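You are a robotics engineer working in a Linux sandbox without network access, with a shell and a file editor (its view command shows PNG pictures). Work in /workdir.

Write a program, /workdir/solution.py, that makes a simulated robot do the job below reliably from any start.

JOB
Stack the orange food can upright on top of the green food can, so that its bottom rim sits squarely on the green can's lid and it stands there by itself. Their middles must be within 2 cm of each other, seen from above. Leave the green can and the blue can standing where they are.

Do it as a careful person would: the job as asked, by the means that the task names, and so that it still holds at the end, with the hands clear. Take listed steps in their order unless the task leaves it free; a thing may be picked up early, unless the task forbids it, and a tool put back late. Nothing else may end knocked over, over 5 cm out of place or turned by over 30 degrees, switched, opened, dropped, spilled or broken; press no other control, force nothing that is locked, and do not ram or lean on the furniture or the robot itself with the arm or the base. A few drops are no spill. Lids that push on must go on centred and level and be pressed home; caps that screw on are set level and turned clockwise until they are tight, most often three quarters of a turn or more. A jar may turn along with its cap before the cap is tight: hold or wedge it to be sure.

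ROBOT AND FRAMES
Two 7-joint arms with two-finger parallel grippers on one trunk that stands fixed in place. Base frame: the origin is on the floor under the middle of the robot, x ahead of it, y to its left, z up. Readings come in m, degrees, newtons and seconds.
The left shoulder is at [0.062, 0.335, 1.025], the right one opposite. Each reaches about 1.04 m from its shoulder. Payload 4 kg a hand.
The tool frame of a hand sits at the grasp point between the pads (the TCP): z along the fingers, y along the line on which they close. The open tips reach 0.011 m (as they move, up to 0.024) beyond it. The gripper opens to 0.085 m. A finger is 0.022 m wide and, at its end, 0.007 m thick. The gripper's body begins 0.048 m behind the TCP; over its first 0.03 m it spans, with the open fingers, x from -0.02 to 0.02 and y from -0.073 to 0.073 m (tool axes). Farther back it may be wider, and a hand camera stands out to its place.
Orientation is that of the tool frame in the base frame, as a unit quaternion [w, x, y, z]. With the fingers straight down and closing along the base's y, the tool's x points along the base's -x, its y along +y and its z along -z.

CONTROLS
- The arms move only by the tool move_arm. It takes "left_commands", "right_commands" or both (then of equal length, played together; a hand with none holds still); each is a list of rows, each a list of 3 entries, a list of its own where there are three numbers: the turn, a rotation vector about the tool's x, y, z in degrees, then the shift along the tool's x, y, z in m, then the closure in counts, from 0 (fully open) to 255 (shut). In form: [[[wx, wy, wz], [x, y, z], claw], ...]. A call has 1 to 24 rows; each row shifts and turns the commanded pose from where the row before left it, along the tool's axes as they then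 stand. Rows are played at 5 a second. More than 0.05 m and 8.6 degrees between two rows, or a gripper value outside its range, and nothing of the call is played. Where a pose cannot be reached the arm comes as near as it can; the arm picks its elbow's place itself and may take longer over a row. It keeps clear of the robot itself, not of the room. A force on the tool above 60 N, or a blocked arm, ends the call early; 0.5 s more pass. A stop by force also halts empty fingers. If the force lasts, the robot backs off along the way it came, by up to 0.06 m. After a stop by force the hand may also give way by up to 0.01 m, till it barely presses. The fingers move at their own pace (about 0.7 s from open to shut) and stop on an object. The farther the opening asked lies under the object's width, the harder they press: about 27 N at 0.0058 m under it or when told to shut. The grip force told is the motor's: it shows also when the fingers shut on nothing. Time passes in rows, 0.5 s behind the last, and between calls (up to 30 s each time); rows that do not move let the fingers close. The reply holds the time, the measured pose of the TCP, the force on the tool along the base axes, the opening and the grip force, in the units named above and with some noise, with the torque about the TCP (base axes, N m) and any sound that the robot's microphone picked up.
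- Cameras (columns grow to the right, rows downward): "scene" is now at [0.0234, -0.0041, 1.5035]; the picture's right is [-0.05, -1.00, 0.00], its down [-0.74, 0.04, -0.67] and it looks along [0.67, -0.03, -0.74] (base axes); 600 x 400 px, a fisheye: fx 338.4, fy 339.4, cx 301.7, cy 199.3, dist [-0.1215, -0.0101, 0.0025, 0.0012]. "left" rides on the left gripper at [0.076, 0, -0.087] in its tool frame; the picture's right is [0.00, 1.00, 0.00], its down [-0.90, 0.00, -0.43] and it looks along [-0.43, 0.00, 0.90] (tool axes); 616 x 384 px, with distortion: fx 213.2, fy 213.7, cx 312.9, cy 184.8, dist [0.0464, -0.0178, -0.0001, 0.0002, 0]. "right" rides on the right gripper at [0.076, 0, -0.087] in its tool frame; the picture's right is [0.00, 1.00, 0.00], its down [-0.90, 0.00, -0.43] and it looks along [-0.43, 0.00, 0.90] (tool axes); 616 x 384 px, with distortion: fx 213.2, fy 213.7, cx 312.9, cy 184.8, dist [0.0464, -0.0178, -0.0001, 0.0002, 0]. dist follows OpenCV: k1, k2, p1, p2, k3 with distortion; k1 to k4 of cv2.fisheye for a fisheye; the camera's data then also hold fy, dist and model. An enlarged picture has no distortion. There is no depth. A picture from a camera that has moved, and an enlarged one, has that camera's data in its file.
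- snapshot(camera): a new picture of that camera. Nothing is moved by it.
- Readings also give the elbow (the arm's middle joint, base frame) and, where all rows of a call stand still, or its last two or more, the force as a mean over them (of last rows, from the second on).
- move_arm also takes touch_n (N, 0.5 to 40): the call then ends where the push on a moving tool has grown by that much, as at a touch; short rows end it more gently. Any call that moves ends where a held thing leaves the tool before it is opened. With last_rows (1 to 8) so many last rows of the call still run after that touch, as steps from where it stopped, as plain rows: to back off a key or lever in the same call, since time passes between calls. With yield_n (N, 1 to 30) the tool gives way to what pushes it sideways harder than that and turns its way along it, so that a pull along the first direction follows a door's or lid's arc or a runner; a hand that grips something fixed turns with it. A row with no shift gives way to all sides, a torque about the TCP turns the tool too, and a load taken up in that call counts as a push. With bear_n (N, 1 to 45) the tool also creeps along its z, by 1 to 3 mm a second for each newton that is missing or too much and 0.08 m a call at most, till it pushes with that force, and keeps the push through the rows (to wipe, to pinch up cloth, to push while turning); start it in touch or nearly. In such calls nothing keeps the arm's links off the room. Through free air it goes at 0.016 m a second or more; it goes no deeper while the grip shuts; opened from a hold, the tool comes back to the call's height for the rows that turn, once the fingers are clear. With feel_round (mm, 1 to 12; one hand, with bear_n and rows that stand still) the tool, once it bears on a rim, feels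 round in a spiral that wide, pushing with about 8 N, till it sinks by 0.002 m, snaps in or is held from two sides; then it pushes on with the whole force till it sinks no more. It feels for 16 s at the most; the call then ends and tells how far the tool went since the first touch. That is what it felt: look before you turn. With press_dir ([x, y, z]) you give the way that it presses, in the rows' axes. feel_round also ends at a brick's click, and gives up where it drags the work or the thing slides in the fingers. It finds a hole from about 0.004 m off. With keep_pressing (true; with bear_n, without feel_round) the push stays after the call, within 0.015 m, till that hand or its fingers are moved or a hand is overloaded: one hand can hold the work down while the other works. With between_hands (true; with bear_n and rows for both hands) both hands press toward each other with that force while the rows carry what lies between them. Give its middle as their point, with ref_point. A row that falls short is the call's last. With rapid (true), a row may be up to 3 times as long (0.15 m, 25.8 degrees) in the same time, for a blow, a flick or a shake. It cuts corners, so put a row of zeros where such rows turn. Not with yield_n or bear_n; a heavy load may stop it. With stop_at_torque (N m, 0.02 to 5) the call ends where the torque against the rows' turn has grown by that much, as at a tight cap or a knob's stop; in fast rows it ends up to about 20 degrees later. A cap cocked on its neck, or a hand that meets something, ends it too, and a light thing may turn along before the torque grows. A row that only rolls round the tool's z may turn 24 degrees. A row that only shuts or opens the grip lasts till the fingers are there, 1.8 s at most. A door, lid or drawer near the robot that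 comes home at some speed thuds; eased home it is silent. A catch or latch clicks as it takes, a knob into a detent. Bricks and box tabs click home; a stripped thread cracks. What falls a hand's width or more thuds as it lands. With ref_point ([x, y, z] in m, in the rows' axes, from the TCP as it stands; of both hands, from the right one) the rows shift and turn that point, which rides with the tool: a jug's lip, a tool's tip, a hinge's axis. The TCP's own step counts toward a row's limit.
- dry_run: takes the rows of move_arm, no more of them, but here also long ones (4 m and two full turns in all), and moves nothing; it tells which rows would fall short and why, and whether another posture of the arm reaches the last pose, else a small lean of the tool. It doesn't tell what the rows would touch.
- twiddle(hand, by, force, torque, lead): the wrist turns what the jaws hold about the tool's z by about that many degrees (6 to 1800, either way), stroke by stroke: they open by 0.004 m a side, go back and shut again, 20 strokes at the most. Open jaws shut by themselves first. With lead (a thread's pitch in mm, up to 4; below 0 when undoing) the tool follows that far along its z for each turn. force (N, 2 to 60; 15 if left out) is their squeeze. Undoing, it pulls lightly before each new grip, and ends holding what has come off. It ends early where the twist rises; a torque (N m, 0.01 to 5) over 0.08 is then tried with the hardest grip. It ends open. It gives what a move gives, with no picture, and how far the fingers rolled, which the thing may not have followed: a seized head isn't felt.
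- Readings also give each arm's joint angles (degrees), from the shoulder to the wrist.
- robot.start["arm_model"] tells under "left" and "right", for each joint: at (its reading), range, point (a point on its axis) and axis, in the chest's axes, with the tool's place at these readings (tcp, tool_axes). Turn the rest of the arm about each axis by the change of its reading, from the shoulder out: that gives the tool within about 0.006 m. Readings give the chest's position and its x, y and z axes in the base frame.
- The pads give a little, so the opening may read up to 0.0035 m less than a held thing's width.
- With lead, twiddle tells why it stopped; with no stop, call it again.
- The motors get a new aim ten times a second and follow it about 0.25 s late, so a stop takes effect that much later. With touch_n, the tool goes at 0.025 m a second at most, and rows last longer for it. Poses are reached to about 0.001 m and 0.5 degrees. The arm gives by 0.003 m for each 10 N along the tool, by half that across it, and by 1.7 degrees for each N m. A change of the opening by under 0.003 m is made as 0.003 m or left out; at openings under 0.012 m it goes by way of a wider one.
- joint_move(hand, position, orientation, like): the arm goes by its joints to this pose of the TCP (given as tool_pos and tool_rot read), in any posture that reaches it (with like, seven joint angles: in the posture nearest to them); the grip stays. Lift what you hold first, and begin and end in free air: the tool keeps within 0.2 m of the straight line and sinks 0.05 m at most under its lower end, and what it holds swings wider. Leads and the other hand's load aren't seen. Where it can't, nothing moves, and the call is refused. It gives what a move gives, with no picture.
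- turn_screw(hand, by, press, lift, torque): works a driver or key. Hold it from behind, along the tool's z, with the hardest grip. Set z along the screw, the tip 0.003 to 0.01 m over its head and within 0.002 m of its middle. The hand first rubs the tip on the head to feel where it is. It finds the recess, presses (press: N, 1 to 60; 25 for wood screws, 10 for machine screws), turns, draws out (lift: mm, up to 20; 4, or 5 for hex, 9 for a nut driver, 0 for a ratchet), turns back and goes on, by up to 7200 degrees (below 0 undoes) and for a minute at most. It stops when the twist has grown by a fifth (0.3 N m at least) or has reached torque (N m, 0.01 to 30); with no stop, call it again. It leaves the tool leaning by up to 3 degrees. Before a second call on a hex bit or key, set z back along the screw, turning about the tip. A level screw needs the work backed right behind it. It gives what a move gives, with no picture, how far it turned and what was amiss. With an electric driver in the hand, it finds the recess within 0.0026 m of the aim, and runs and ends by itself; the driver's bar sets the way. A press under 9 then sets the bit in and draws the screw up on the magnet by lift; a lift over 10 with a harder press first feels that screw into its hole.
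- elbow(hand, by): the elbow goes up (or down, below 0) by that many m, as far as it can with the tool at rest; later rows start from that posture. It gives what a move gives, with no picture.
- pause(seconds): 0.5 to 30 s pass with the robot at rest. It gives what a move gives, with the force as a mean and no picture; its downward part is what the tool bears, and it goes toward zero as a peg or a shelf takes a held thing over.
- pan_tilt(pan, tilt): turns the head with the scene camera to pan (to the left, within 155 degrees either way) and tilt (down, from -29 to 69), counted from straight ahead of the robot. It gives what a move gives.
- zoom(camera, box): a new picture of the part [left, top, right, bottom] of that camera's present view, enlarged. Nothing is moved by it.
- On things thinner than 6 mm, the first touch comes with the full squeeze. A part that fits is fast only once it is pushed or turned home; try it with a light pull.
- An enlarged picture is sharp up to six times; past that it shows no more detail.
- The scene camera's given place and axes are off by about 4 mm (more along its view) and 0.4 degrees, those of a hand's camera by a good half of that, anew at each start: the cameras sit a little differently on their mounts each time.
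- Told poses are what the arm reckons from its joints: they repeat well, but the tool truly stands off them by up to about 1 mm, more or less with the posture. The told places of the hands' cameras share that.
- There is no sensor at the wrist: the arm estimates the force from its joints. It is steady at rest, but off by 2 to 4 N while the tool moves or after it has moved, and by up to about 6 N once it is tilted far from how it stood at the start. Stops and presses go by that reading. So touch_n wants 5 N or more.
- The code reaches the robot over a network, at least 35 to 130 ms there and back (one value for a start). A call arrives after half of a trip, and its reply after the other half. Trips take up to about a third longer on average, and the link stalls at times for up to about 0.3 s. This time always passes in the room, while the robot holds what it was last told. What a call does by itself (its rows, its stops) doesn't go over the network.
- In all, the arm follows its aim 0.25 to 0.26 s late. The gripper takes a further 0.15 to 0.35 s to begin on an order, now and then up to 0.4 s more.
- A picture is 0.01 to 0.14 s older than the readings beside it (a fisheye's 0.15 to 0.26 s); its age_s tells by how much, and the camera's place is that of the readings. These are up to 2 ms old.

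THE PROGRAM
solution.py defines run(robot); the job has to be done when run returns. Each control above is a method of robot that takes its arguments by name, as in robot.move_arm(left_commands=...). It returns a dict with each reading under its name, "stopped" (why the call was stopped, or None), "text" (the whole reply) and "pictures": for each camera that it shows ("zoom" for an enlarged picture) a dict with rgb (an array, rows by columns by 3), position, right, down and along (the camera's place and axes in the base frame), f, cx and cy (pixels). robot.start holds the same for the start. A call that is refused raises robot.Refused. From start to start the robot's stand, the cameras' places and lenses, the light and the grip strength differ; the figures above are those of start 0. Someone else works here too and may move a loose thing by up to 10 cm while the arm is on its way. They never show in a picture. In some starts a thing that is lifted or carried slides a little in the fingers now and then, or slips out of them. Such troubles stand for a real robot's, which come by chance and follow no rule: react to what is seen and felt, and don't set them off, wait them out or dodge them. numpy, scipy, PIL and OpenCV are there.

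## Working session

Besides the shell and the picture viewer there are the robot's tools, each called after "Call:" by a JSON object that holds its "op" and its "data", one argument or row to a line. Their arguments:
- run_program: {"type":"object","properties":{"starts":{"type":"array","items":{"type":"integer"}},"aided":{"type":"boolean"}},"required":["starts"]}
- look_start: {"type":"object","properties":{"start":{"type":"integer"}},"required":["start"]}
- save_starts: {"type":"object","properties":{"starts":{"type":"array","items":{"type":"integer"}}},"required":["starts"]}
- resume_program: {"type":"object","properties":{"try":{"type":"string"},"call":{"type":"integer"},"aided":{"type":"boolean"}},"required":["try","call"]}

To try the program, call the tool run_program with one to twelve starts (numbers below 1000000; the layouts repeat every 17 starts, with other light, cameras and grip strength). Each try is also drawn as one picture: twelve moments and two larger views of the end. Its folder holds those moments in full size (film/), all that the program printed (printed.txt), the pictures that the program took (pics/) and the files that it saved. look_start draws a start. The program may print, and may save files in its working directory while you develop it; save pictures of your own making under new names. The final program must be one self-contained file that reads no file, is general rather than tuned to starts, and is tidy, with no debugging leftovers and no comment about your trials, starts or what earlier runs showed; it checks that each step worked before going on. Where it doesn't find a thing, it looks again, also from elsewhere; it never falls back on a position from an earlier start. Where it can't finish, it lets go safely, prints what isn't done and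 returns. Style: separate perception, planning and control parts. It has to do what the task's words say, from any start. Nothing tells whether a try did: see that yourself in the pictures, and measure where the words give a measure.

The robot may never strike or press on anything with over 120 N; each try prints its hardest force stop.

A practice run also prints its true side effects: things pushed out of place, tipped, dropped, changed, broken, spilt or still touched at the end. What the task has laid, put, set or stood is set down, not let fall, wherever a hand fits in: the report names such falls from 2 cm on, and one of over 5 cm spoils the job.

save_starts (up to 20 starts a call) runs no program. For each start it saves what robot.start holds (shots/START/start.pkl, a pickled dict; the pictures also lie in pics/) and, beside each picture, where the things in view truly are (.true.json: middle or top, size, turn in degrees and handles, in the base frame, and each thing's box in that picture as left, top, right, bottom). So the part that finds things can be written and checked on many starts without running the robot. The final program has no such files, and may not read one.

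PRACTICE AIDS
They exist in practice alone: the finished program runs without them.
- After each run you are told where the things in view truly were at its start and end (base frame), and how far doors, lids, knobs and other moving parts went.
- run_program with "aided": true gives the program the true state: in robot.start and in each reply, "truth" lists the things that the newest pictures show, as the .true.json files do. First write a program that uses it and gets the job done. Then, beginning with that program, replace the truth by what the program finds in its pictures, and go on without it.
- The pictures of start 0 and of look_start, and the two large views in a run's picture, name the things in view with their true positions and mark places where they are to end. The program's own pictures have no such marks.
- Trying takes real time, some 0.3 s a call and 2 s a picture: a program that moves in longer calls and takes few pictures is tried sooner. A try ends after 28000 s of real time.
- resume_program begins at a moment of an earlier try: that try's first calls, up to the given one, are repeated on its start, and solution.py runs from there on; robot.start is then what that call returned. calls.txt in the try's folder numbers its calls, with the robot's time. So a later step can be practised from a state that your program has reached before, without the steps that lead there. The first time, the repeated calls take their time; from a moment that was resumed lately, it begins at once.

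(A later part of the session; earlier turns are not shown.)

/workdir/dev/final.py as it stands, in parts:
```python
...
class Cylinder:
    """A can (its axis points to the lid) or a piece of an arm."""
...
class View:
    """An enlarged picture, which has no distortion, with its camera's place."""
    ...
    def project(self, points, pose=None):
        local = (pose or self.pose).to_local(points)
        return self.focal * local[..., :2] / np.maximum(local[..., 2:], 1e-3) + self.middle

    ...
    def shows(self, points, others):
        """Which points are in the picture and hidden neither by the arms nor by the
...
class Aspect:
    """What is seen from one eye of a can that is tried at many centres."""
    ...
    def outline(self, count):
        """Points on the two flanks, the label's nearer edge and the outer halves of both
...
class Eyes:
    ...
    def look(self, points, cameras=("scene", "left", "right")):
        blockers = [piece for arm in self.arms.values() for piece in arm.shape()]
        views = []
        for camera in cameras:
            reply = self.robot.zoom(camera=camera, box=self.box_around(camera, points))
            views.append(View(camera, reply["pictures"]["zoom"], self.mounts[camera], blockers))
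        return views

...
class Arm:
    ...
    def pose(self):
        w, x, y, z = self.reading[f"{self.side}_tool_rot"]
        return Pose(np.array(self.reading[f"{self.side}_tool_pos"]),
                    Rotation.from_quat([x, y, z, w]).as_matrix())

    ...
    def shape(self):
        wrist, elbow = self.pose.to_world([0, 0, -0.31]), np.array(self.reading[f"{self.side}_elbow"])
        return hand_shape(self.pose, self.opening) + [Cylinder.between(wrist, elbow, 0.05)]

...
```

```bash
cd /workdir/runs; cat 008_start0/log.txt; echo; cat 008_start1/log.txt | cut -c1-220
```

```text
  joint_move 11.1  [0.3433, -0.1539, 1.2324] [-0.6, 1.1, -1.2] 0.0851 0.0 [ 29.   5.  -3.  67.   0. 108. 148.] [0.75, -0.14, 0.984] 0
  joint_move 21.8  [0.5597, -0.2704, 1.1499] [1.9, 0.7, -3.1] 0.0851 0.1 [ 18.  -4.  27. 131.  65. -29. -48.] [0.75, -0.14, 0.984] 0
survey_from 1 [('b', 0.49), ('o', 0.5), ('g', 0.65), ('b', 0.64), ('o', 0.57)] g:[-0.2  2.5  2.3] t0 b:[930.5 -68.2 986.8] t0 o:[-0.4  1.   1.9] t0
  move_arm 32.3  [0.6218, -0.2059, 1.0372] [1.3, -0.4, -3.5] 0.0851 0.1 [ 14.  25.  21. 133.  40. -62. -23.] [0.75, -0.14, 0.984] 0
check_unmoved 2 [('g', 0.66), ('o', 0.59)] g:[-0.8  2.5  2.4] t0 b:[0.5 1.8 2.8] t0 o:[-0.9  0.9  2. ] t0
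  move_arm 35.2  [0.6634, -0.184, 1.0232] [0.5, -0.3, -3.9] 0.0851 0.1 [ 16.  31.  21. 126.  37. -60. -24.] [0.75, -0.14, 0.984] 0
check_unmoved 3 [('g', 0.65), ('o', 0.58)] g:[-0.9  2.3  2.4] t0 b:[0.5 1.8 2.8] t0 o:[-1.2  0.7  2. ] t0
  move_arm 37.8  [0.698, -0.1653, 1.0132] [0.7, -0.8, -2.1] 0.0851 0.1 [ 18.  35.  20. 120.  34. -57. -25.] [0.75, -0.14, 0.984] 0
check_unmoved 4 [('o', 0.56)] g:[-0.9  2.3  2.4] t0 b:[0.5 1.8 2.8] t0 o:[-0.9  0.7  2. ] t0
  move_arm 40.2  [0.7489, -0.1403, 0.9981] [3.2, -0.2, -3.9] 0.0851 0.1 [ 19.  40.  18. 110.  31. -52. -26.] [0.75, -0.14, 0.984] 0
  move_arm 42.0  [0.7492, -0.1404, 0.9985] [2.8, -0.3, -4.0] 0.0728 27.3 [ 19.  40.  18. 110.  31. -52. -26.] [0.75, -0.14, 0.984] 0
  move_arm 44.2 row 8 (right hand): the held thing left the tool; t [0.7496, -0.1412, 1.1355] [1.4, 1.0, -1.9] 0.0576 2.0 [ 16.  25.  14. 103.  50. -34. -44.] [0.749, -0.14, 0.984] 0
  move_arm 46.0  [0.7495, -0.1409, 1.1359] [1.0, 0.6, -1.9] 0.0851 0.3 [ 16.  25.  14. 102.  50. -33. -44.] [0.749, -0.14, 0.984] 0
  move_arm 48.9  [0.6641, -0.1864, 1.1616] [1.6, -0.4, -3.6] 0.0851 0.0 [ 12.  13.  13. 116.  56. -36. -45.] [0.749, -0.14, 0.984] 0
  move_arm 51.4  [0.5596, -0.2701, 1.1497] [1.4, -0.1, -4.1] 0.0851 0.1 [  6.  -3.  16. 130.  65. -31. -49.] [0.749, -0.14, 0.984] 0
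survey_from 6 [('b', 0.49), ('o', 0.52), ('g', 0.65), ('b', 0.64), ('o', 0.59)] g:[-0.4  2.7  2.1] t0 b:[0.2 1.9 2.7] t0 o:[-0.4  0.8  1.7] t0
  move_arm 62.9  [0.6273, -0.2191, 1.0367] [0.9, -0.9, -3.6] 0.0851 0.0 [  5.  27.  18. 129.  52. -63. -26.] [0.749, -0.14, 0.984] 0
check_unmoved 7 [('g', 0.63), ('o', 0.59)] g:[-0.7  2.3  2.3] t0 b:[0.2 1.9 2.7] t0 o:[-0.6  0.5  1.8] t0
  move_arm 65.8  [0.667, -0.1905, 1.0235] [1.7, 0.2, -2.5] 0.0851 0.0 [  8.  32.  16. 123.  47. -61. -26.] [0.749, -0.14, 0.984] 0
check_unmoved 8 [('g', 0.64), ('o', 0.61)] g:[-1.2  2.3  2.6] t0 b:[0.2 1.9 2.7] t0 o:[-1.1  0.5  2.2] t0
  move_arm 68.4  [0.6989, -0.172, 1.0131] [0.6, -1.0, -2.0] 0.0851 0.1 [ 10.  35.  15. 118.  43. -58. -26.] [0.749, -0.14, 0.984] 0
check_unmoved 9 [('o', 0.57)] g:[-1.2  2.3  2.6] t0 b:[0.2 1.9 2.7] t0 o:[-0.9  0.5  2.1] t0
  move_arm 71.0  [0.7481, -0.1389, 0.9973] [0.4, 0.7, -3.7] 0.0851 0.1 [ 13.  41.  14. 108.  41. -54. -28.] [0.749, -0.14, 0.984] 0
  move_arm 73.5  [0.7479, -0.1393, 0.9968] [0.0, -0.4, -4.3] 0.0733 27.1 [ 13.  41.  14. 108.  41. -54. -28.] [0.749, -0.139, 0.984] 0
  move_arm 75.9  [0.7472, -0.1396, 1.1356] [1.6, -0.8, -8.9] 0.0733 26.8 [ 11.  26.  11. 101.  58. -38. -48.] [0.748, -0.139, 1.123] 1
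look_at_load 10 [('o', 0.51), ('g', 0.6)] g:[-1.5  2.9  1.9] t0 b:[0.2 1.9 2.7] t0 o:[-1.2  1.4  1.7] t1
  move_arm 80.3  [0.7793, 0.0414, 1.1328] [3.2, -0.7, -7.7] 0.0733 27.0 [ 31.  35.  12.  86.  39. -21. -41.] [0.78, 0.042, 1.12] 1
look_at_load 11 [('o', 0.47), ('g', 0.58)] g:[-0.7  0.8  0.1] t0 b:[0.2 1.9 2.7] t0 o:[-1.   0.6  2.3] t1
  move_arm 84.6 row 10 (right hand): the force on the tool changed  [0.7789, 0.0413, 1.1049] [2.7, 1.9, -4.2] 0.0733 26.1 [ 34.  37.  16.  88.  35. -25. -39.] [0.78, 0.042, 1.092] 0
look_at_load 12 [('o', 0.54), ('g', 0.55)] g:[-1.5  1.7  1.5] t0 b:[0.2 1.9 2.7] t0 o:[-1.3  1.2  2.4] t0
  move_arm 88.3  [0.7791, 0.0416, 1.1035] [2.1, 0.0, -2.5] 0.0851 0.1 [ 34.  37.  16.  88.  35. -25. -39.] [0.78, 0.042, 1.092] 0
  move_arm 91.4  [0.6978, -0.0117, 1.1512] [2.0, -0.7, -1.6] 0.0851 0.1 [ 34.  23.  16. 104.  36. -26. -36.] [0.78, 0.042, 1.092] 0
  move_arm 95.4  [0.5586, -0.269, 1.1499] [1.6, -0.2, -3.7] 0.0851 0.1 [ 15.  -4.  24. 131.  63. -30. -48.] [0.78, 0.042, 1.092] 0
survey_from 14 [('b', 0.46), ('o', 0.52), ('g', 0.62), ('b', 0.62), ('o', 0.57)] g:[-0.2  2.5  2.4] t0 b:[0.9 2.  2.7] t0 o:[-0.2  2.5  3.1] t0

  joint_move 12.2  [0.3336, -0.1745, 1.232] [-1.3, -0.9, 0.1] 0.0853 0.0 [ 30.   2.   1.  70.   0. 108. 151.] [0.75, -0.09, 0.984] 0
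  joint_move 22.9  [0.5602, -0.2699, 1.1502] [-4.8, 0.5, 2.8] 0.0853 0.1 [ 21.  -4.  29. 130.  64. -28. -49.] [0.75, -0.09, 0.984] 0
survey_from 1 [('b', 0.52), ('o', 0.53), ('g', 0.66), ('b', 0.65), ('o', 0.59)] g:[0.7 1.5 0.8] t0 b:[932.4 -17.8 985. ] t0 o:[1.6 1.  1.3] t0
  move_arm 32.8  [0.6266, -0.1626, 1.0349] [-5.0, 1.2, 3.5] 0.0853 0.1 [ 18.  26.  20. 131.  38. -60. -22.] [0.75, -0.09, 0.984] 0
check_unmoved 2 [('g', 0.67), ('o', 0.59)] g:[0.6 1.2 1.6] t0 b:[2.4 2.2 1. ] t0 o:[1.4 0.7 2.3] t0
  move_arm 35.2  [0.6686, -0.138, 1.0233] [-5.3, 0.6, 2.3] 0.0853 0.1 [ 19.  32.  18. 124.  35. -57. -23.] [0.808, -0.085, 0.984] 0
check_unmoved RAISED Setback('the orange can is no longer where it was')
check_unmoved 3 [('g', 0.65), ('o', 0.1)] g:[0.6 1.2 1.6] t0 b:[2.4 2.2 1. ] t0 o:[-56.6  -4.3   2.3] t0
  move_arm 39.8  [0.5856, -0.1879, 1.1296] [-4.7, 1.0, 1.0] 0.0853 0.1 [ 14.   8.  19. 130.  54. -46. -36.] [0.808, -0.085, 0.984] 0
  move_arm 41.6  [0.5602, -0.2708, 1.1502] [-3.7, 1.3, 0.4] 0.0853 0.0 [ 12.  -4.  21. 130.  64. -30. -49.] [0.808, -0.085, 0.984] 0
survey_from 5 [('b', 0.5), ('o', 0.49), ('g', 0.65), ('b', 0.62), ('o', 0.59)] g:[1.  1.5 0.9] t0 b:[3.  2.1 0.9] t0 o:[2.5 1.7 1.1] t0
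  move_arm 52.4  [0.6852, -0.156, 1.0349] [-3.4, 1.1, 2.1] 0.0853 0.1 [ 17.  31.  19. 120.  40. -55. -27.] [0.808, -0.085, 0.984] 0
check_unmoved 6 [('g', 0.65), ('o', 0.59)] g:[0.8 1.5 1.6] t0 b:[3.  2.1 0.9] t0 o:[2.2 1.6 2. ] t0
  move_arm 55.1  [0.7275, -0.1324, 1.0224] [-4.6, 0.2, 1.0] 0.0853 0.1 [ 18.  36.  17. 112.  37. -52. -28.] [0.808, -0.085, 0.984] 0
check_unmoved 7 [('g', 0.65), ('o', 0.59)] g:[0.5 1.2 1.8] t0 b:[3.  2.1 0.9] t0 o:[1.7 1.4 2.3] t0
  move_arm 57.5  [0.7598, -0.1135, 1.0134] [-6.0, 0.5, 4.4] 0.0853 0.0 [ 20.  40.  17. 106.  36. -50. -30.] [0.808, -0.085, 0.984] 0
check_unmoved 8 [('o', 0.57)] g:[0.5 1.2 1.8] t0 b:[3.  2.1 0.9] t0 o:[1.9 0.6 3. ] t0
  move_arm 59.8  [0.8096, -0.0846, 0.9966] [-4.7, 0.7, 1.6] 0.0853 0.1 [ 20.  46.  16.  95.  35. -44. -33.] [0.808, -0.085, 0.984] 0
  move_arm 61.5  [0.8094, -0.0845, 0.9968] [-4.5, 0.5, 1.6] 0.0736 28.3 [ 20.  46.  16.  95.  35. -44. -33.] [0.809, -0.085, 0.984] 0
  move_arm 63.7  [0.8102, -0.0851, 1.1323] [-3.1, 2.1, -3.6] 0.0736 28.1 [ 17.  34.  11.  88.  55. -28. -51.] [0.81, -0.086, 1.12] 1
look_at_load 9 [('o', 0.54), ('g', 0.64)] g:[0.3 1.  1.8] t0 b:[3.  2.1 0.9] t0 o:[1.2 1.5 2.9] t0
  move_arm 68.6  [0.7783, 0.0909, 1.133] [-5.1, 1.1, -5.4] 0.0736 28.8 [ 42.  38.  20.  81.  31. -16. -40.] [0.778, 0.09, 1.12] 1
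look_at_load 10 [('o', 0.55), ('g', 0.6)] g:[1.3 0.5 1.8] t0 b:[3.  2.1 0.9] t0 o:[1.  1.4 2.4] t0
  move_arm 72.6 row 10 (right hand): the force on the tool changed  [0.7781, 0.0909, 1.1052] [-3.1, 0.9, -0.4] 0.0736 28.6 [ 43.  40.  23.  83.  26. -20. -38.] [0.778, 0.09, 1.092] 0
look_at_load 11 [('o', 0.54), ('g', 0.6)] g:[1.1 0.7 2.1] t0 b:[3.  2.1 0.9] t0 o:[0.8 1.5 2.7] t1
  move_arm 75.8  [0.7781, 0.091, 1.1041] [-4.2, 1.7, 1.7] 0.0853 0.0 [ 43.  40.  23.  83.  26. -20. -38.] [0.778, 0.09, 1.092] 0
  move_arm 78.6  [0.695, 0.041, 1.1499] [-5.8, 1.7, 0.1] 0.0853 0.0 [ 48.  26.  26. 100.  24. -22. -32.] [0.778, 0.09, 1.092] 0
  move_arm 82.9  [0.5608, -0.27, 1.1497] [-2.7, 2.2, 1.8] 0.0853 0.1 [ 27.  -4.  35. 131.  64. -29. -48.] [0.778, 0.09, 1.092] 0
survey_from 13 [('b', 0.47), ('o', 0.53), ('g', 0.65), ('b', 0.63), ('o', 0.59)] g:[1.2 1.6 1.3] t0 b:[3.2 2.2 1.1] t0 o:[1.1 2.2 1.6] t0
```

View /workdir/runs/008_start0/film.png

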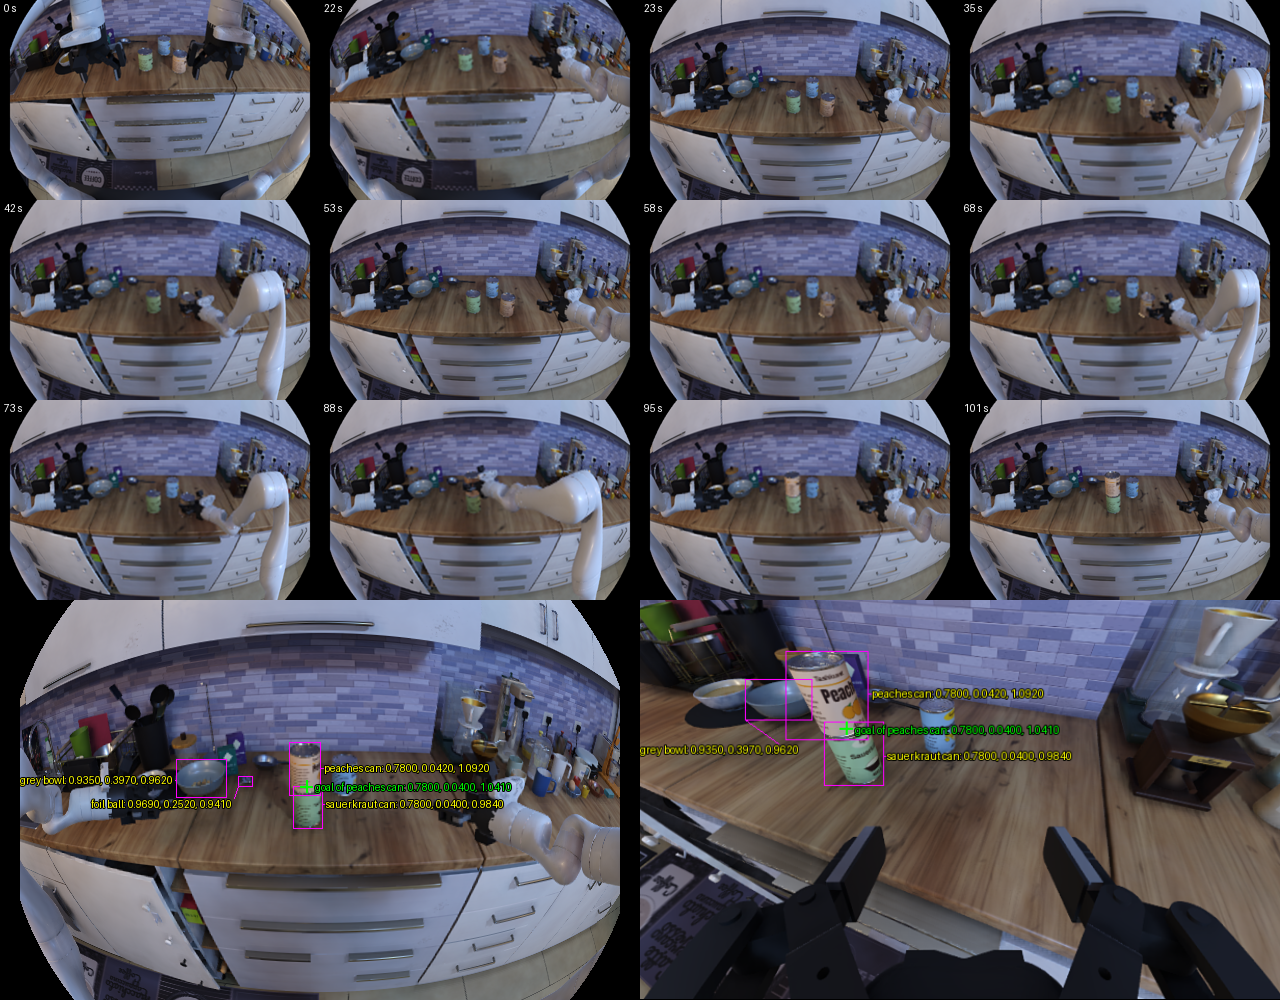

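Call:
{"op": "run_program", "data": {
  "starts": [2,3,4,5,6,7,8,9,10,11,14,16],
  "aided": true
}}

```text
start 2: the program ran to its end; ended at 151 s after 133 calls; force stops 0; side effects: none; picture: runs/009_start2/film.png
truly, at the start (base frame, m): peaches can middle [0.7, -0.09, 0.984], turned 0.0 degrees; sauerkraut can middle [0.73, 0.09, 0.984], turned 0.0 degrees
truly, at the end (base frame, m): peaches can middle [0.729, 0.091, 1.092], turned -8.0 degrees; sauerkraut can middle [0.73, 0.09, 0.984], turned 0.0 degrees; grey bowl middle [0.885, 0.447, 0.962], turned 0.0 degrees; foil ball middle [0.919, 0.302, 0.941], turned 3.0 degrees; sweetcorn can middle [0.88, -0.02, 0.984], turned 0.0 degrees; vitamin c box middle [0.985, 0.375, 0.98], turned -65.0 degrees
truly, parts that move: drawer unit top drawer slides from 0 (shut) to 400 (open) mm: 0 at the start, 0 to 0 on the way, 0 at the end; drawer unit third drawer slides from 0 (shut) to 400 (open) mm: 0 at the start, 0 to 0 on the way, 0 at the end
Starting over: the can slipped out of the fingers.
Starting over: the can slipped out of the fingers.
Starting over: the can slipped out of the fingers.
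Done: the orange can stands on the green one, 1 mm off its middle.

start 3: the program ran to its end; ended at 67 s after 52 calls; force stops 0; side effects: none; picture: runs/009_start3/film.png
truly, at the start (base frame, m): peaches can middle [0.75, -0.14, 0.984], turned 0.0 degrees; sauerkraut can middle [0.78, 0.04, 0.984], turned 0.0 degrees
truly, at the end (base frame, m): peaches can middle [0.781, 0.04, 1.092], turned 0.0 degrees; sauerkraut can middle [0.78, 0.04, 0.984], turned 0.0 degrees; grey bowl middle [0.935, 0.397, 0.962], turned 0.0 degrees; foil ball middle [0.969, 0.252, 0.941], turned 3.0 degrees
truly, parts that move: drawer unit top drawer slides from 0 (shut) to 400 (open) mm: 0 at the start, 0 to 0 on the way, 0 at the end
Done: the orange can stands on the green one, 1 mm off its middle.

start 4: the program ran to its end; ended at 82 s after 68 calls; force stops 0; side effects: none; picture: runs/009_start4/film.png
truly, at the start (base frame, m): peaches can middle [0.75, -0.09, 0.984], turned 0.0 degrees; sauerkraut can middle [0.78, 0.09, 0.984], turned 0.0 degrees
truly, at the end (base frame, m): peaches can middle [0.78, 0.09, 1.092], turned -3.0 degrees; sauerkraut can middle [0.78, 0.09, 0.984], turned 0.0 degrees; grey bowl middle [0.935, 0.447, 0.962], turned 0.0 degrees; foil ball middle [0.969, 0.302, 0.941], turned 3.0 degrees
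truly, parts that move: drawer unit top drawer slides from 0 (shut) to 400 (open) mm: 0 at the start, 0 to 0 on the way, 0 at the end
Starting over: the orange can is no longer where it was.
Done: the orange can stands on the green one, 0 mm off its middle.

start 5: the program ran to its end; ended at 126 s after 106 calls; force stops 0; side effects: none; picture: runs/009_start5/film.png
truly, at the start (base frame, m): peaches can middle [0.7, -0.09, 0.984], turned 0.0 degrees; sauerkraut can middle [0.73, 0.09, 0.984], turned 0.0 degrees
truly, at the end (base frame, m): peaches can middle [0.728, 0.09, 1.092], turned -8.0 degrees; sauerkraut can middle [0.73, 0.09, 0.984], turned 0.0 degrees; grey bowl middle [0.885, 0.447, 0.962], turned 0.0 degrees; foil ball middle [0.919, 0.302, 0.941], turned 3.0 degrees; sweetcorn can middle [0.88, -0.02, 0.984], turned 0.0 degrees; vitamin c box middle [0.985, 0.375, 0.98], turned -65.0 degrees
truly, parts that move: drawer unit top drawer slides from 0 (shut) to 400 (open) mm: 0 at the start, 0 to 0 on the way, 0 at the end; drawer unit third drawer slides from 0 (shut) to 400 (open) mm: 0 at the start, 0 to 0 on the way, 0 at the end
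Starting over: the can slipped out of the fingers.
Starting over: the can slipped out of the fingers.
Done: the orange can stands on the green one, 2 mm off its middle.

start 6: the program ran to its end; ended at 66 s after 48 calls; force stops 0; side effects: none; picture: runs/009_start6/film.png
truly, at the start (base frame, m): peaches can middle [0.75, -0.14, 0.984], turned 0.0 degrees; sauerkraut can middle [0.78, 0.04, 0.984], turned 0.0 degrees
truly, at the end (base frame, m): peaches can middle [0.778, 0.04, 1.092], turned 0.0 degrees; sauerkraut can middle [0.78, 0.04, 0.984], turned 0.0 degrees; grey bowl middle [0.935, 0.397, 0.962], turned 0.0 degrees; foil ball middle [0.969, 0.252, 0.941], turned 3.0 degrees
truly, parts that move: drawer unit top drawer slides from 0 (shut) to 400 (open) mm: 0 at the start, 0 to 0 on the way, 0 at the end
Done: the orange can stands on the green one, 2 mm off its middle.

start 7: the program ran to its end; ended at 68 s after 48 calls; force stops 0; side effects: none; picture: runs/009_start7/film.png
truly, at the start (base frame, m): peaches can middle [0.75, -0.09, 0.984], turned 0.0 degrees; sauerkraut can middle [0.78, 0.09, 0.984], turned 0.0 degrees
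truly, at the end (base frame, m): peaches can middle [0.78, 0.09, 1.092], turned 1.0 degrees; sauerkraut can middle [0.78, 0.09, 0.984], turned 0.0 degrees; grey bowl middle [0.935, 0.447, 0.962], turned 0.0 degrees; foil ball middle [0.969, 0.302, 0.941], turned 3.0 degrees
truly, parts that move: drawer unit top drawer slides from 0 (shut) to 400 (open) mm: 0 at the start, 0 to 0 on the way, 0 at the end
Done: the orange can stands on the green one, 0 mm off its middle.

start 8: the program ran to its end; ended at 647 s after 299 calls; force stops 0; side effects: food can tipped; picture: runs/009_start8/film.png
truly, at the start (base frame, m): peaches can middle [0.7, -0.09, 0.984], turned 0.0 degrees; sauerkraut can middle [0.73, 0.09, 0.984], turned 0.0 degrees
truly, at the end (base frame, m): peaches can middle [0.694, -0.093, 0.967], turned -11.0 degrees; sauerkraut can middle [0.73, 0.091, 0.984], turned -1.0 degrees; grey bowl middle [0.885, 0.447, 0.962], turned 0.0 degrees; foil ball middle [0.919, 0.302, 0.941], turned 3.0 degrees; sweetcorn can middle [0.88, -0.02, 0.984], turned 0.0 degrees; vitamin c box middle [0.985, 0.375, 0.98], turned -65.0 degrees
truly, parts that move: drawer unit top drawer slides from 0 (shut) to 400 (open) mm: 0 at the start, 0 to 0 on the way, 0 at the end; drawer unit third drawer slides from 0 (shut) to 400 (open) mm: 0 at the start, 0 to 0 on the way, 0 at the end
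Starting over: the can slipped out of the fingers.
Starting over: the orange can is no longer where it was.
Starting over: the orange can is no longer where it was.
Starting over: the orange can is no longer where it was.
Starting over: the orange can is no longer where it was.
Starting over: the orange can is no longer where it was.
Starting over: the orange can is no longer where it was.
Starting over: the orange can is no longer where it was.
Starting over: the orange can is no longer where it was.
Starting over: the orange can is no longer where it was.
Starting over: the orange can is no longer where it was.
Starting over: the orange can is no longer where it was.
Starting over: the orange can is no longer where it was.
Starting over: the orange can is no longer where it was.
Not done: the orange can is not known to stand on the green one; the stack did not stand after 14 attempts.

start 9: the program ran to its end; ended at 81 s after 68 calls; force stops 0; side effects: none; picture: runs/009_start9/film.png
truly, at the start (base frame, m): peaches can middle [0.75, -0.14, 0.984], turned 0.0 degrees; sauerkraut can middle [0.78, 0.04, 0.984], turned 0.0 degrees
truly, at the end (base frame, m): peaches can middle [0.779, 0.04, 1.092], turned 3.0 degrees; sauerkraut can middle [0.78, 0.04, 0.984], turned 0.0 degrees; grey bowl middle [0.935, 0.397, 0.962], turned 0.0 degrees; foil ball middle [0.969, 0.252, 0.941], turned 3.0 degrees
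truly, parts that move: drawer unit top drawer slides from 0 (shut) to 400 (open) mm: 0 at the start, 0 to 0 on the way, 0 at the end
Starting over: the orange can is no longer where it was.
Done: the orange can stands on the green one, 1 mm off its middle.

start 10: the program ran to its end; ended at 67 s after 52 calls; force stops 0; side effects: none; picture: runs/009_start10/film.png
truly, at the start (base frame, m): peaches can middle [0.75, -0.09, 0.984], turned 0.0 degrees; sauerkraut can middle [0.78, 0.09, 0.984], turned 0.0 degrees
truly, at the end (base frame, m): peaches can middle [0.78, 0.091, 1.092], turned 0.0 degrees; sauerkraut can middle [0.78, 0.09, 0.984], turned 0.0 degrees; grey bowl middle [0.935, 0.447, 0.962], turned 0.0 degrees; foil ball middle [0.969, 0.302, 0.941], turned 3.0 degrees
truly, parts that move: drawer unit top drawer slides from 0 (shut) to 400 (open) mm: 0 at the start, 0 to 0 on the way, 0 at the end
Done: the orange can stands on the green one, 1 mm off its middle.

start 11: the program ran to its end; ended at 67 s after 48 calls; force stops 0; side effects: none; picture: runs/009_start11/film.png
truly, at the start (base frame, m): peaches can middle [0.7, -0.09, 0.984], turned 0.0 degrees; sauerkraut can middle [0.73, 0.09, 0.984], turned 0.0 degrees
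truly, at the end (base frame, m): peaches can middle [0.729, 0.089, 1.092], turned 1.0 degrees; sauerkraut can middle [0.73, 0.09, 0.984], turned 0.0 degrees; grey bowl middle [0.885, 0.447, 0.962], turned 0.0 degrees; foil ball middle [0.919, 0.302, 0.941], turned 3.0 degrees; sweetcorn can middle [0.88, -0.02, 0.984], turned 0.0 degrees; vitamin c box middle [0.985, 0.375, 0.98], turned -65.0 degrees
truly, parts that move: drawer unit top drawer slides from 0 (shut) to 400 (open) mm: 0 at the start, 0 to 0 on the way, 0 at the end
Done: the orange can stands on the green one, 2 mm off its middle.

start 14: the program ran to its end; ended at 86 s after 72 calls; force stops 0; side effects: none; picture: runs/009_start14/film.png
truly, at the start (base frame, m): peaches can middle [0.75, -0.09, 0.984], turned 0.0 degrees; sauerkraut can middle [0.78, 0.09, 0.984], turned 0.0 degrees
truly, at the end (base frame, m): peaches can middle [0.781, 0.089, 1.092], turned -1.0 degrees; sauerkraut can middle [0.78, 0.09, 0.984], turned 0.0 degrees; grey bowl middle [0.935, 0.447, 0.962], turned 0.0 degrees; foil ball middle [0.969, 0.302, 0.941], turned 3.0 degrees
truly, parts that move: drawer unit top drawer slides from 0 (shut) to 400 (open) mm: 0 at the start, 0 to 0 on the way, 0 at the end; drawer unit third drawer slides from 0 (shut) to 400 (open) mm: 0 at the start, 0 to 0 on the way, 0 at the end
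Starting over: the orange can is no longer where it was.
Done: the orange can stands on the green one, 2 mm off its middle.

start 16: the program ran to its end; ended at 64 s after 48 calls; force stops 0; side effects: none; picture: runs/009_start16/film.png
truly, at the start (base frame, m): peaches can middle [0.7, -0.09, 0.984], turned 0.0 degrees; sauerkraut can middle [0.73, 0.09, 0.984], turned 0.0 degrees
truly, at the end (base frame, m): peaches can middle [0.729, 0.089, 1.092], turned -1.0 degrees; sauerkraut can middle [0.73, 0.09, 0.984], turned 0.0 degrees; grey bowl middle [0.885, 0.447, 0.962], turned 0.0 degrees; foil ball middle [0.919, 0.302, 0.941], turned 3.0 degrees; sweetcorn can middle [0.88, -0.02, 0.984], turned 0.0 degrees; vitamin c box middle [0.985, 0.375, 0.98], turned -65.0 degrees
truly, parts that move: drawer unit top drawer slides from 0 (shut) to 400 (open) mm: 0 at the start, 0 to 0 on the way, 0 at the end
Done: the orange can stands on the green one, 1 mm off its middle.
```

```bash
cd /workdir/runs; head -40 009_start8/log.txt | cut -c1-240; ls 009_start8
```

```text
  joint_move 12.4  [0.3439, -0.1515, 1.2322] [-0.7, -1.6, 0.7] 0.0852 0.1 [ 29.   5.  -3.  67.   0. 108. 148.] [0.7, -0.09, 0.984] 0
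  joint_move 23.1  [0.5596, -0.27, 1.1498] [1.5, -1.8, 1.5] 0.0852 0.1 [ 19.  -4.  28. 131.  64. -29. -48.] [0.7, -0.09, 0.984] 0
survey_from 1 [('b', 0.55), ('o', 0.53), ('g', 0.65), ('b', 0.65), ('o', 0.61)] g:[-0.7  1.6 -0.4] t0 b:[-0.7  1.7 -0.5] t0 o:[-0.1  1.6 -1. ] t0
  move_arm 33.0  [0.594, -0.1865, 1.0338] [2.3, -3.0, 2.3] 0.0852 0.0 [  6.  28.  23. 130.  62. -71. -28.] [0.7, -0.09, 0.984] 0
check_unmoved 2 [('g', 0.63), ('o', 0.61)] g:[-1.6  1.7  0.1] t0 b:[-0.7  1.7 -0.5] t0 o:[-0.9  1.8 -0.5] t0
  move_arm 35.5  [0.6279, -0.1532, 1.0206] [1.9, -3.5, 2.7] 0.0852 0.1 [ 12.  32.  22. 125.  56. -69. -28.] [0.7, -0.09, 0.984] 0
check_unmoved 3 [('g', 0.63), ('o', 0.6)] g:[-1.7  1.7  0.3] t0 b:[-0.7  1.7 -0.5] t0 o:[-1.   1.9 -0.4] t0
  move_arm 37.7  [0.6556, -0.1273, 1.0107] [1.6, -3.6, 1.8] 0.0852 0.1 [ 14.  35.  20. 120.  52. -65. -29.] [0.7, -0.09, 0.984] 0
check_unmoved 4 [('o', 0.58)] g:[-1.7  1.7  0.3] t0 b:[-0.7  1.7 -0.5] t0 o:[-0.3  2.3 -0.7] t0
  move_arm 39.9  [0.7007, -0.0877, 0.9942] [1.0, -2.4, 4.8] 0.0852 0.1 [ 18.  40.  18. 112.  48. -60. -30.] [0.7, -0.09, 0.984] 0
  move_arm 41.6  [0.7007, -0.0882, 0.9946] [1.0, -2.6, 5.1] 0.0732 25.8 [ 18.  40.  18. 112.  48. -60. -30.] [0.7, -0.09, 0.984] 0
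  move_arm 43.8  [0.7001, -0.0887, 1.1304] [1.8, -2.2, -1.7] 0.0732 25.5 [ 18.  25.  18. 105.  64. -47. -51.] [0.7, -0.09, 1.12] 1
look_at_load 5 [('o', 0.53), ('g', 0.6)] g:[-1.3  2.3  0.3] t0 b:[-0.7  1.7 -0.5] t0 o:[ 0.6  2.4 -1.2] t0
  move_arm 47.6 row 9 (right hand): the held thing left the tool; t [0.7243, 0.0684, 1.1318] [1.6, -2.5, 2.7] 0.036 2.4 [ 32.  32.  14.  91.  52. -30. -50.] [0.694, -0.093, 0.967] 90
  move_arm 49.6  [0.7243, 0.0685, 1.1321] [2.4, -1.8, 3.2] 0.0852 0.1 [ 32.  32.  14.  91.  52. -30. -50.] [0.694, -0.093, 0.967] 90
  move_arm 52.4  [0.6532, 0.0024, 1.1577] [1.5, -1.5, 3.1] 0.0852 0.0 [ 30.  20.  14. 107.  54. -34. -47.] [0.694, -0.093, 0.967] 90
  move_arm 56.3  [0.5604, -0.2705, 1.1501] [0.5, -1.3, 2.2] 0.0852 0.1 [ 14.  -4.  23. 130.  64. -30. -48.] [0.694, -0.093, 0.967] 90
survey_from 7 [('b', 0.57), ('o', 0.19), ('o', 0.32), ('g', 0.66), ('b', 0.66), ('o', 0.36)] g:[-0.8  1.6 -0.2] t0 b:[-0.7  1.9 -0.3] t0 o:[ 0.8 -0.4 -3.1] t89
  move_arm 81.5  [0.6726, -0.1348, 1.0656] [1.1, -1.3, 3.3] 0.0852 0.1 [ 169.  -44.  127.   54.   27.   79. -123.] [0.694, -0.093, 0.967] 90
  move_arm 82.9  [0.6785, -0.1265, 1.0598] [0.1, -1.2, 1.2] 0.0852 0.0 [ 174.  -47.  130.   46.   27.   85. -129.] [0.694, -0.093, 0.967] 90
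check_unmoved 8 [('g', 0.64), ('o', 0.36)] g:[ 0.1  1.2 -0.5] t0 b:[-0.7  1.9 -0.3] t0 o:[ 1.4 -0.9 -3.4] t90
  move_arm 85.4  [0.6855, -0.1201, 1.0218] [0.7, -1.7, 2.5] 0.0852 0.1 [ 173.  -49.  129.   51.   28.   79. -130.] [0.694, -0.093, 0.967] 90
check_unmoved RAISED Setback('the orange can is no longer where it was')
check_unmoved 9 [('o', 0.28)] g:[ 0.1  1.2 -0.5] t0 b:[-0.7  1.9 -0.3] t0 o:[ 1.4 -0.9 -3.4] t90
  move_arm 89.2  [0.6732, -0.1458, 1.1508] [0.1, -1.2, 2.2] 0.0852 0.2 [ 176.  -54.   90.   27.   63.  108. -133.] [0.694, -0.093, 0.967] 90
  joint_move 97.1  [0.5605, -0.2703, 1.1497] [1.1, -3.2, 4.4] 0.0852 0.1 [ 19.  -4.  28. 130.  65. -29. -49.] [0.694, -0.093, 0.967] 90
survey_from 11 [('b', 0.57), ('o', 0.2), ('o', 0.32), ('g', 0.66), ('b', 0.65), ('o', 0.36)] g:[-0.9  2.  -0.2] t0 b:[-0.9  2.3 -0.3] t0 o:[ 0.8  0.  -3.1] t89
  move_arm 122.8  [0.6725, -0.1347, 1.0668] [-0.2, -1.2, 3.0] 0.0852 0.1 [ 168.  -45.  124.   54.   29.   79. -125.] [0.694, -0.093, 0.967] 90
  move_arm 124.2  [0.6787, -0.1273, 1.0603] [-0.3, -1.7, 0.7] 0.0852 0.2 [ 173.  -48.  126.   46.   29.   85. -130.] [0.694, -0.093, 0.967] 90
check_unmoved 12 [('g', 0.64), ('o', 0.36)] g:[ 0.2  1.3 -0.4] t0 b:[-0.9  2.3 -0.3] t0 o:[ 1.6 -0.9 -3.4] t90
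  move_arm 126.5  [0.6854, -0.1195, 1.0221] [0.3, -0.4, 3.2] 0.0852 0.0 [ 172.  -50.  127.   50.   30.   80. -131.] [0.694, -0.093, 0.967] 90
check_unmoved RAISED Setback('the orange can is no longer where it was')
check_unmoved 13 [('o', 0.29)] g:[ 0.2  1.3 -0.4] t0 b:[-0.9  2.3 -0.3] t0 o:[ 1.6 -0.9 -3.4] t90
  move_arm 130.2  [0.6714, -0.1439, 1.1462] [1.5, -1.3, 2.5] 0.0852 0.1 [ 175.  -53.   94.   28.   59.  106. -132.] [0.694, -0.093, 0.967] 90
  move_arm 132.8  [0.5598, -0.2698, 1.1503] [0.5, -0.9, 3.0] 0.0852 0.1 [ 139.  -48.   78.   66.   46.  100. -141.] [0.694, -0.093, 0.967] 90
  joint_move 140.0  [0.5599, -0.2708, 1.1495] [0.7, -2.0, 3.4] 0.0852 0.0 [ 17.  -4.  26. 130.  65. -30. -49.] [0.694, -0.093, 0.967] 90
survey_from 15 [('b', 0.57), ('o', 0.19), ('o', 0.32), ('g', 0.65), ('b', 0.65), ('o', 0.35)] g:[-0.8  1.7 -0.4] t0 b:[-0.8  2.  -0.5] t0 o:[ 0.9 -0.3 -3.3] t89
  move_arm 163.6  [0.6736, -0.1349, 1.0659] [0.3, -0.1, 1.2] 0.0852 0.1 [ 169.  -45.  124.   54.   29.   79. -125.] [0.694, -0.093, 0.967] 90
  move_arm 165.0  [0.6801, -0.1275, 1.0604] [-1.1, 0.3, 2.2] 0.0852 0.1 [ 173.  -48.  127.   46.   30.   85. -130.] [0.694, -0.093, 0.967] 90
check_unmoved 16 [('g', 0.63), ('o', 0.36)] g:[ 0.2  1.2 -0.4] t0 b:[-0.8  2.  -0.5] t0 o:[ 1.5 -0.7 -3.1] t90
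calls.txt
film
film.png
log.txt
looks.pkl
pics
printed.txt
solution.py
```

View /workdir/runs/009_start8/film.png

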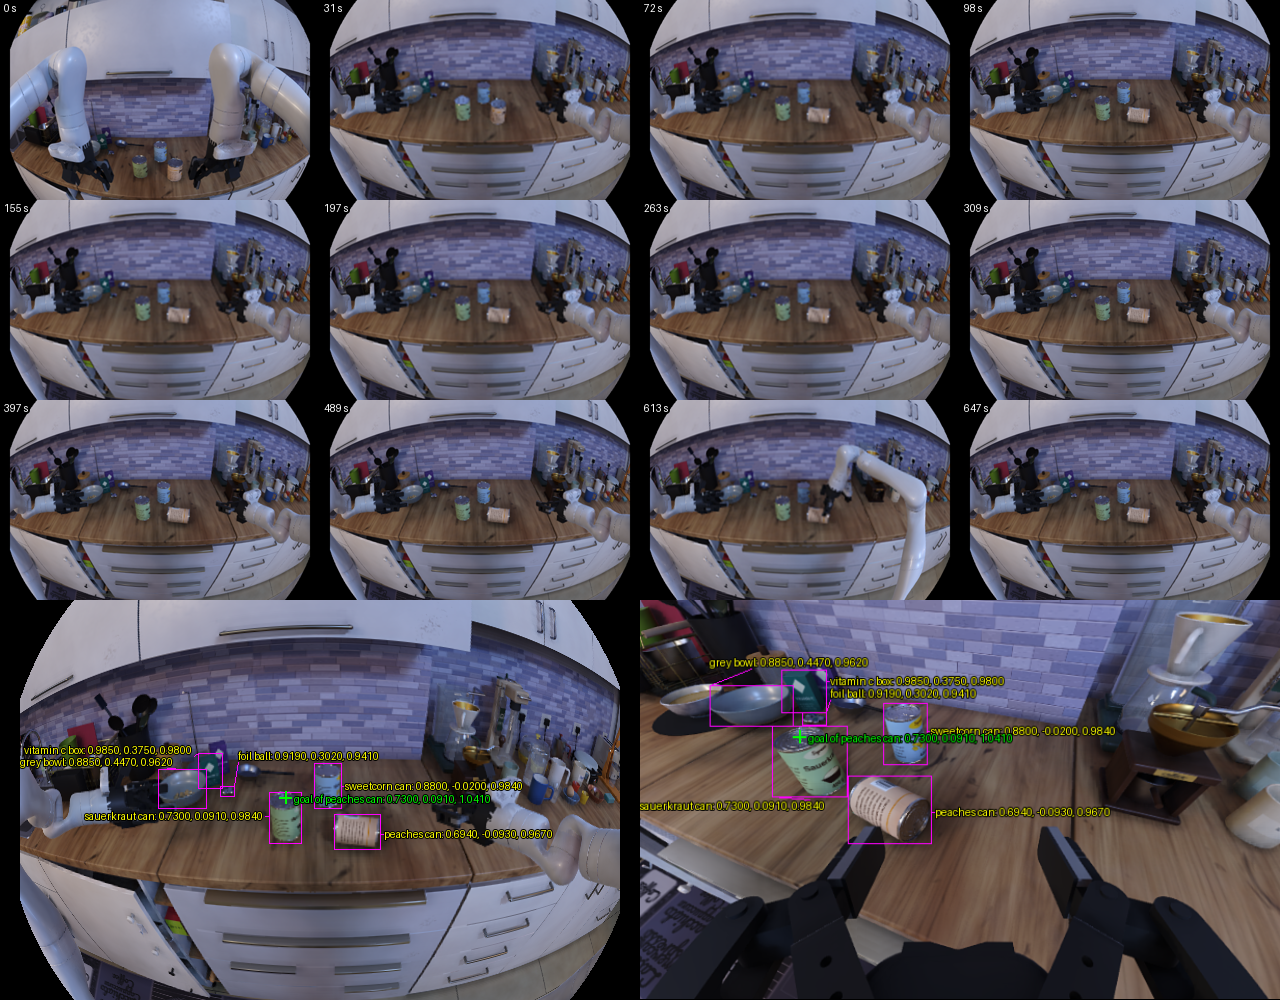

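```bash
cd /workdir/dev; cat data.py mos.py; cat > lk.py <<'E'
import sys,pickle,numpy as np,cv2
sys.path.insert(0,'/workdir/dev')
from final import *
import final
def load(run):
    out=[]
    for vs,T in pickle.load(open(f'/workdir/runs/{run}/looks.pkl','rb')):
        views=[]
        for cam,pic,mount,bl in vs:
            v=View(cam,pic,mount,[Cylinder(*b) for b in bl]); v.rgb=pic['rgb']; views.append(v)
        out.append((views,T))
    return out
def draw(v,cans=(),H=380):
    im=v.rgb.copy()
    for i,c in enumerate(cans):
        a=Aspect(c,c.centre[None],v.pose.position); p,f,e=(x[0] for x in a.outline(14))
        sh=v.shows(p,[o for j,o in enumerate(cans) if j!=i])
        for q,s in zip(v.project(p[e]),sh[e]):
            if np.abs(q).max()<5000: cv2.circle(im,tuple(int(round(x)) for x in q),1,(0,255,0) if s else (255,0,0),-1)
    return cv2.resize(im,(int(im.shape[1]*H/im.shape[0]),H),interpolation=cv2.INTER_AREA)
def sheet(rows,path):
    rows=[np.hstack(r) for r in rows]; W=max(r.shape[1] for r in rows)
    cv2.imwrite(path,np.vstack([np.pad(r,((0,0),(0,W-r.shape[1]),(0,0))) for r in rows])[...,::-1])
if __name__=='__main__':
    L=load(sys.argv[1])
    sheet([[draw(v,H=330) for v in L[int(i)][0]] for i in sys.argv[2:]],'/workdir/look.png')
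    print(L[int(sys.argv[2])][1].get('orange'))
E
python3 lk.py 009_start8 6 7 8 9
```

```text
import pickle,glob,numpy as np,cv2,sys,time
exec(open('p0_head.py').read()); exec(open('p1_perc.py').read()); exec(open('p2_scene.py').read())
from mos import mosaic
np.set_printoptions(precision=1,suppress=True,linewidth=190)
def undist(p):
    if 'dist' not in p: return p
    K=np.array([[p['f'],0,p['cx']],[0,p['fy'],p['cy']],[0,0,1]]); K2=K.copy(); K2[1,1]=p['f']
    q={k:v for k,v in p.items() if k not in('dist','fy')}; q['rgb']=cv2.undistort(p['rgb'],K,np.array(p['dist']),None,K2); return q
def tool(r,s='right'):
    q=r[s+'_tool_rot']; return Pose(np.array(r[s+'_tool_pos']),Rotation.from_quat([*q[1:],q[0]]).as_matrix())
NAMES={'peac':'orange','saue':'green','swee':'blue'}
def load(f):
    S=pickle.load(open(f,'rb')); out=[]; T={}
    for tag,cam,p,r in S:
        for t in r['truth']:
            if t['name'][:4] in NAMES: T[NAMES[t['name'][:4]]]=replace(USUAL_CAN,centre=np.array(t['centre']))
        bl=hand_shape(tool(r),r['right_gripper_width'])+hand_shape(tool(r,'left'),0.085)
        bl.append(Cylinder.between(tool(r).to_world([0,0,-0.31]),np.array(r['right_elbow']),0.05))
        p=undist(p); v=View(cam,p,np.zeros(6),bl); v.rgb=p['rgb']; v.tool=tool(r)
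        if not out or out[-1][0]!=tag or cam in out[-1][1]: out.append([tag,{},None])
        out[-1][1][cam]=v; out[-1][2]=dict(T)
    for o in out: o[2].setdefault('blue',T['blue'])
    return out
def draw(v,cans,z=2):
    im=cv2.resize(v.rgb,None,fx=z,fy=z,interpolation=cv2.INTER_CUBIC); allp=[]
    for i,c in enumerate(cans):
        e=find_edges(v,c,cans[:i]+cans[i+1:],0)
        if e is None: continue
        for p,q,w in zip(v.project(e[0]),e[2],e[3]):
            allp.append(p); cv2.circle(im,tuple(np.rint((p+.5)*z-.5).astype(int)),1,(255,0,0) if w>0 else (255,255,0),-1)
    if not allp: return im
    a=np.array(allp)*z; lo=np.maximum(a.min(0)-30,0).astype(int); hi=(a.max(0)+30).astype(int)
    return im[lo[1]:hi[1],lo[0]:hi[0]]
import numpy as np, cv2
from PIL import Image
def mosaic(ims,path,cols=3,w=600,h=400,labels=None):
    rows=(len(ims)+cols-1)//cols
    M=np.zeros((rows*h,cols*w,3),np.uint8)
    for j,i in enumerate(ims):
        s=min(w/i.shape[1],h/i.shape[0]); i=cv2.resize(np.ascontiguousarray(i),(int(i.shape[1]*s),int(i.shape[0]*s)),interpolation=cv2.INTER_AREA)
        if labels: cv2.putText(i,str(labels[j]),(4,16),0,0.55,(255,255,0),2)
        M[(j//cols)*h:(j//cols)*h+i.shape[0],(j%cols)*w:(j%cols)*w+i.shape[1]]=i
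    Image.fromarray(M).save(path)
{'name': 'peaches can', 'centre': [0.694, -0.093, 0.967], 'size': [0.074, 0.074, 0.108], 'yaw': -11.0, 'tilt': 90, 'foot_top_z': [0.925, 1.009]}
```

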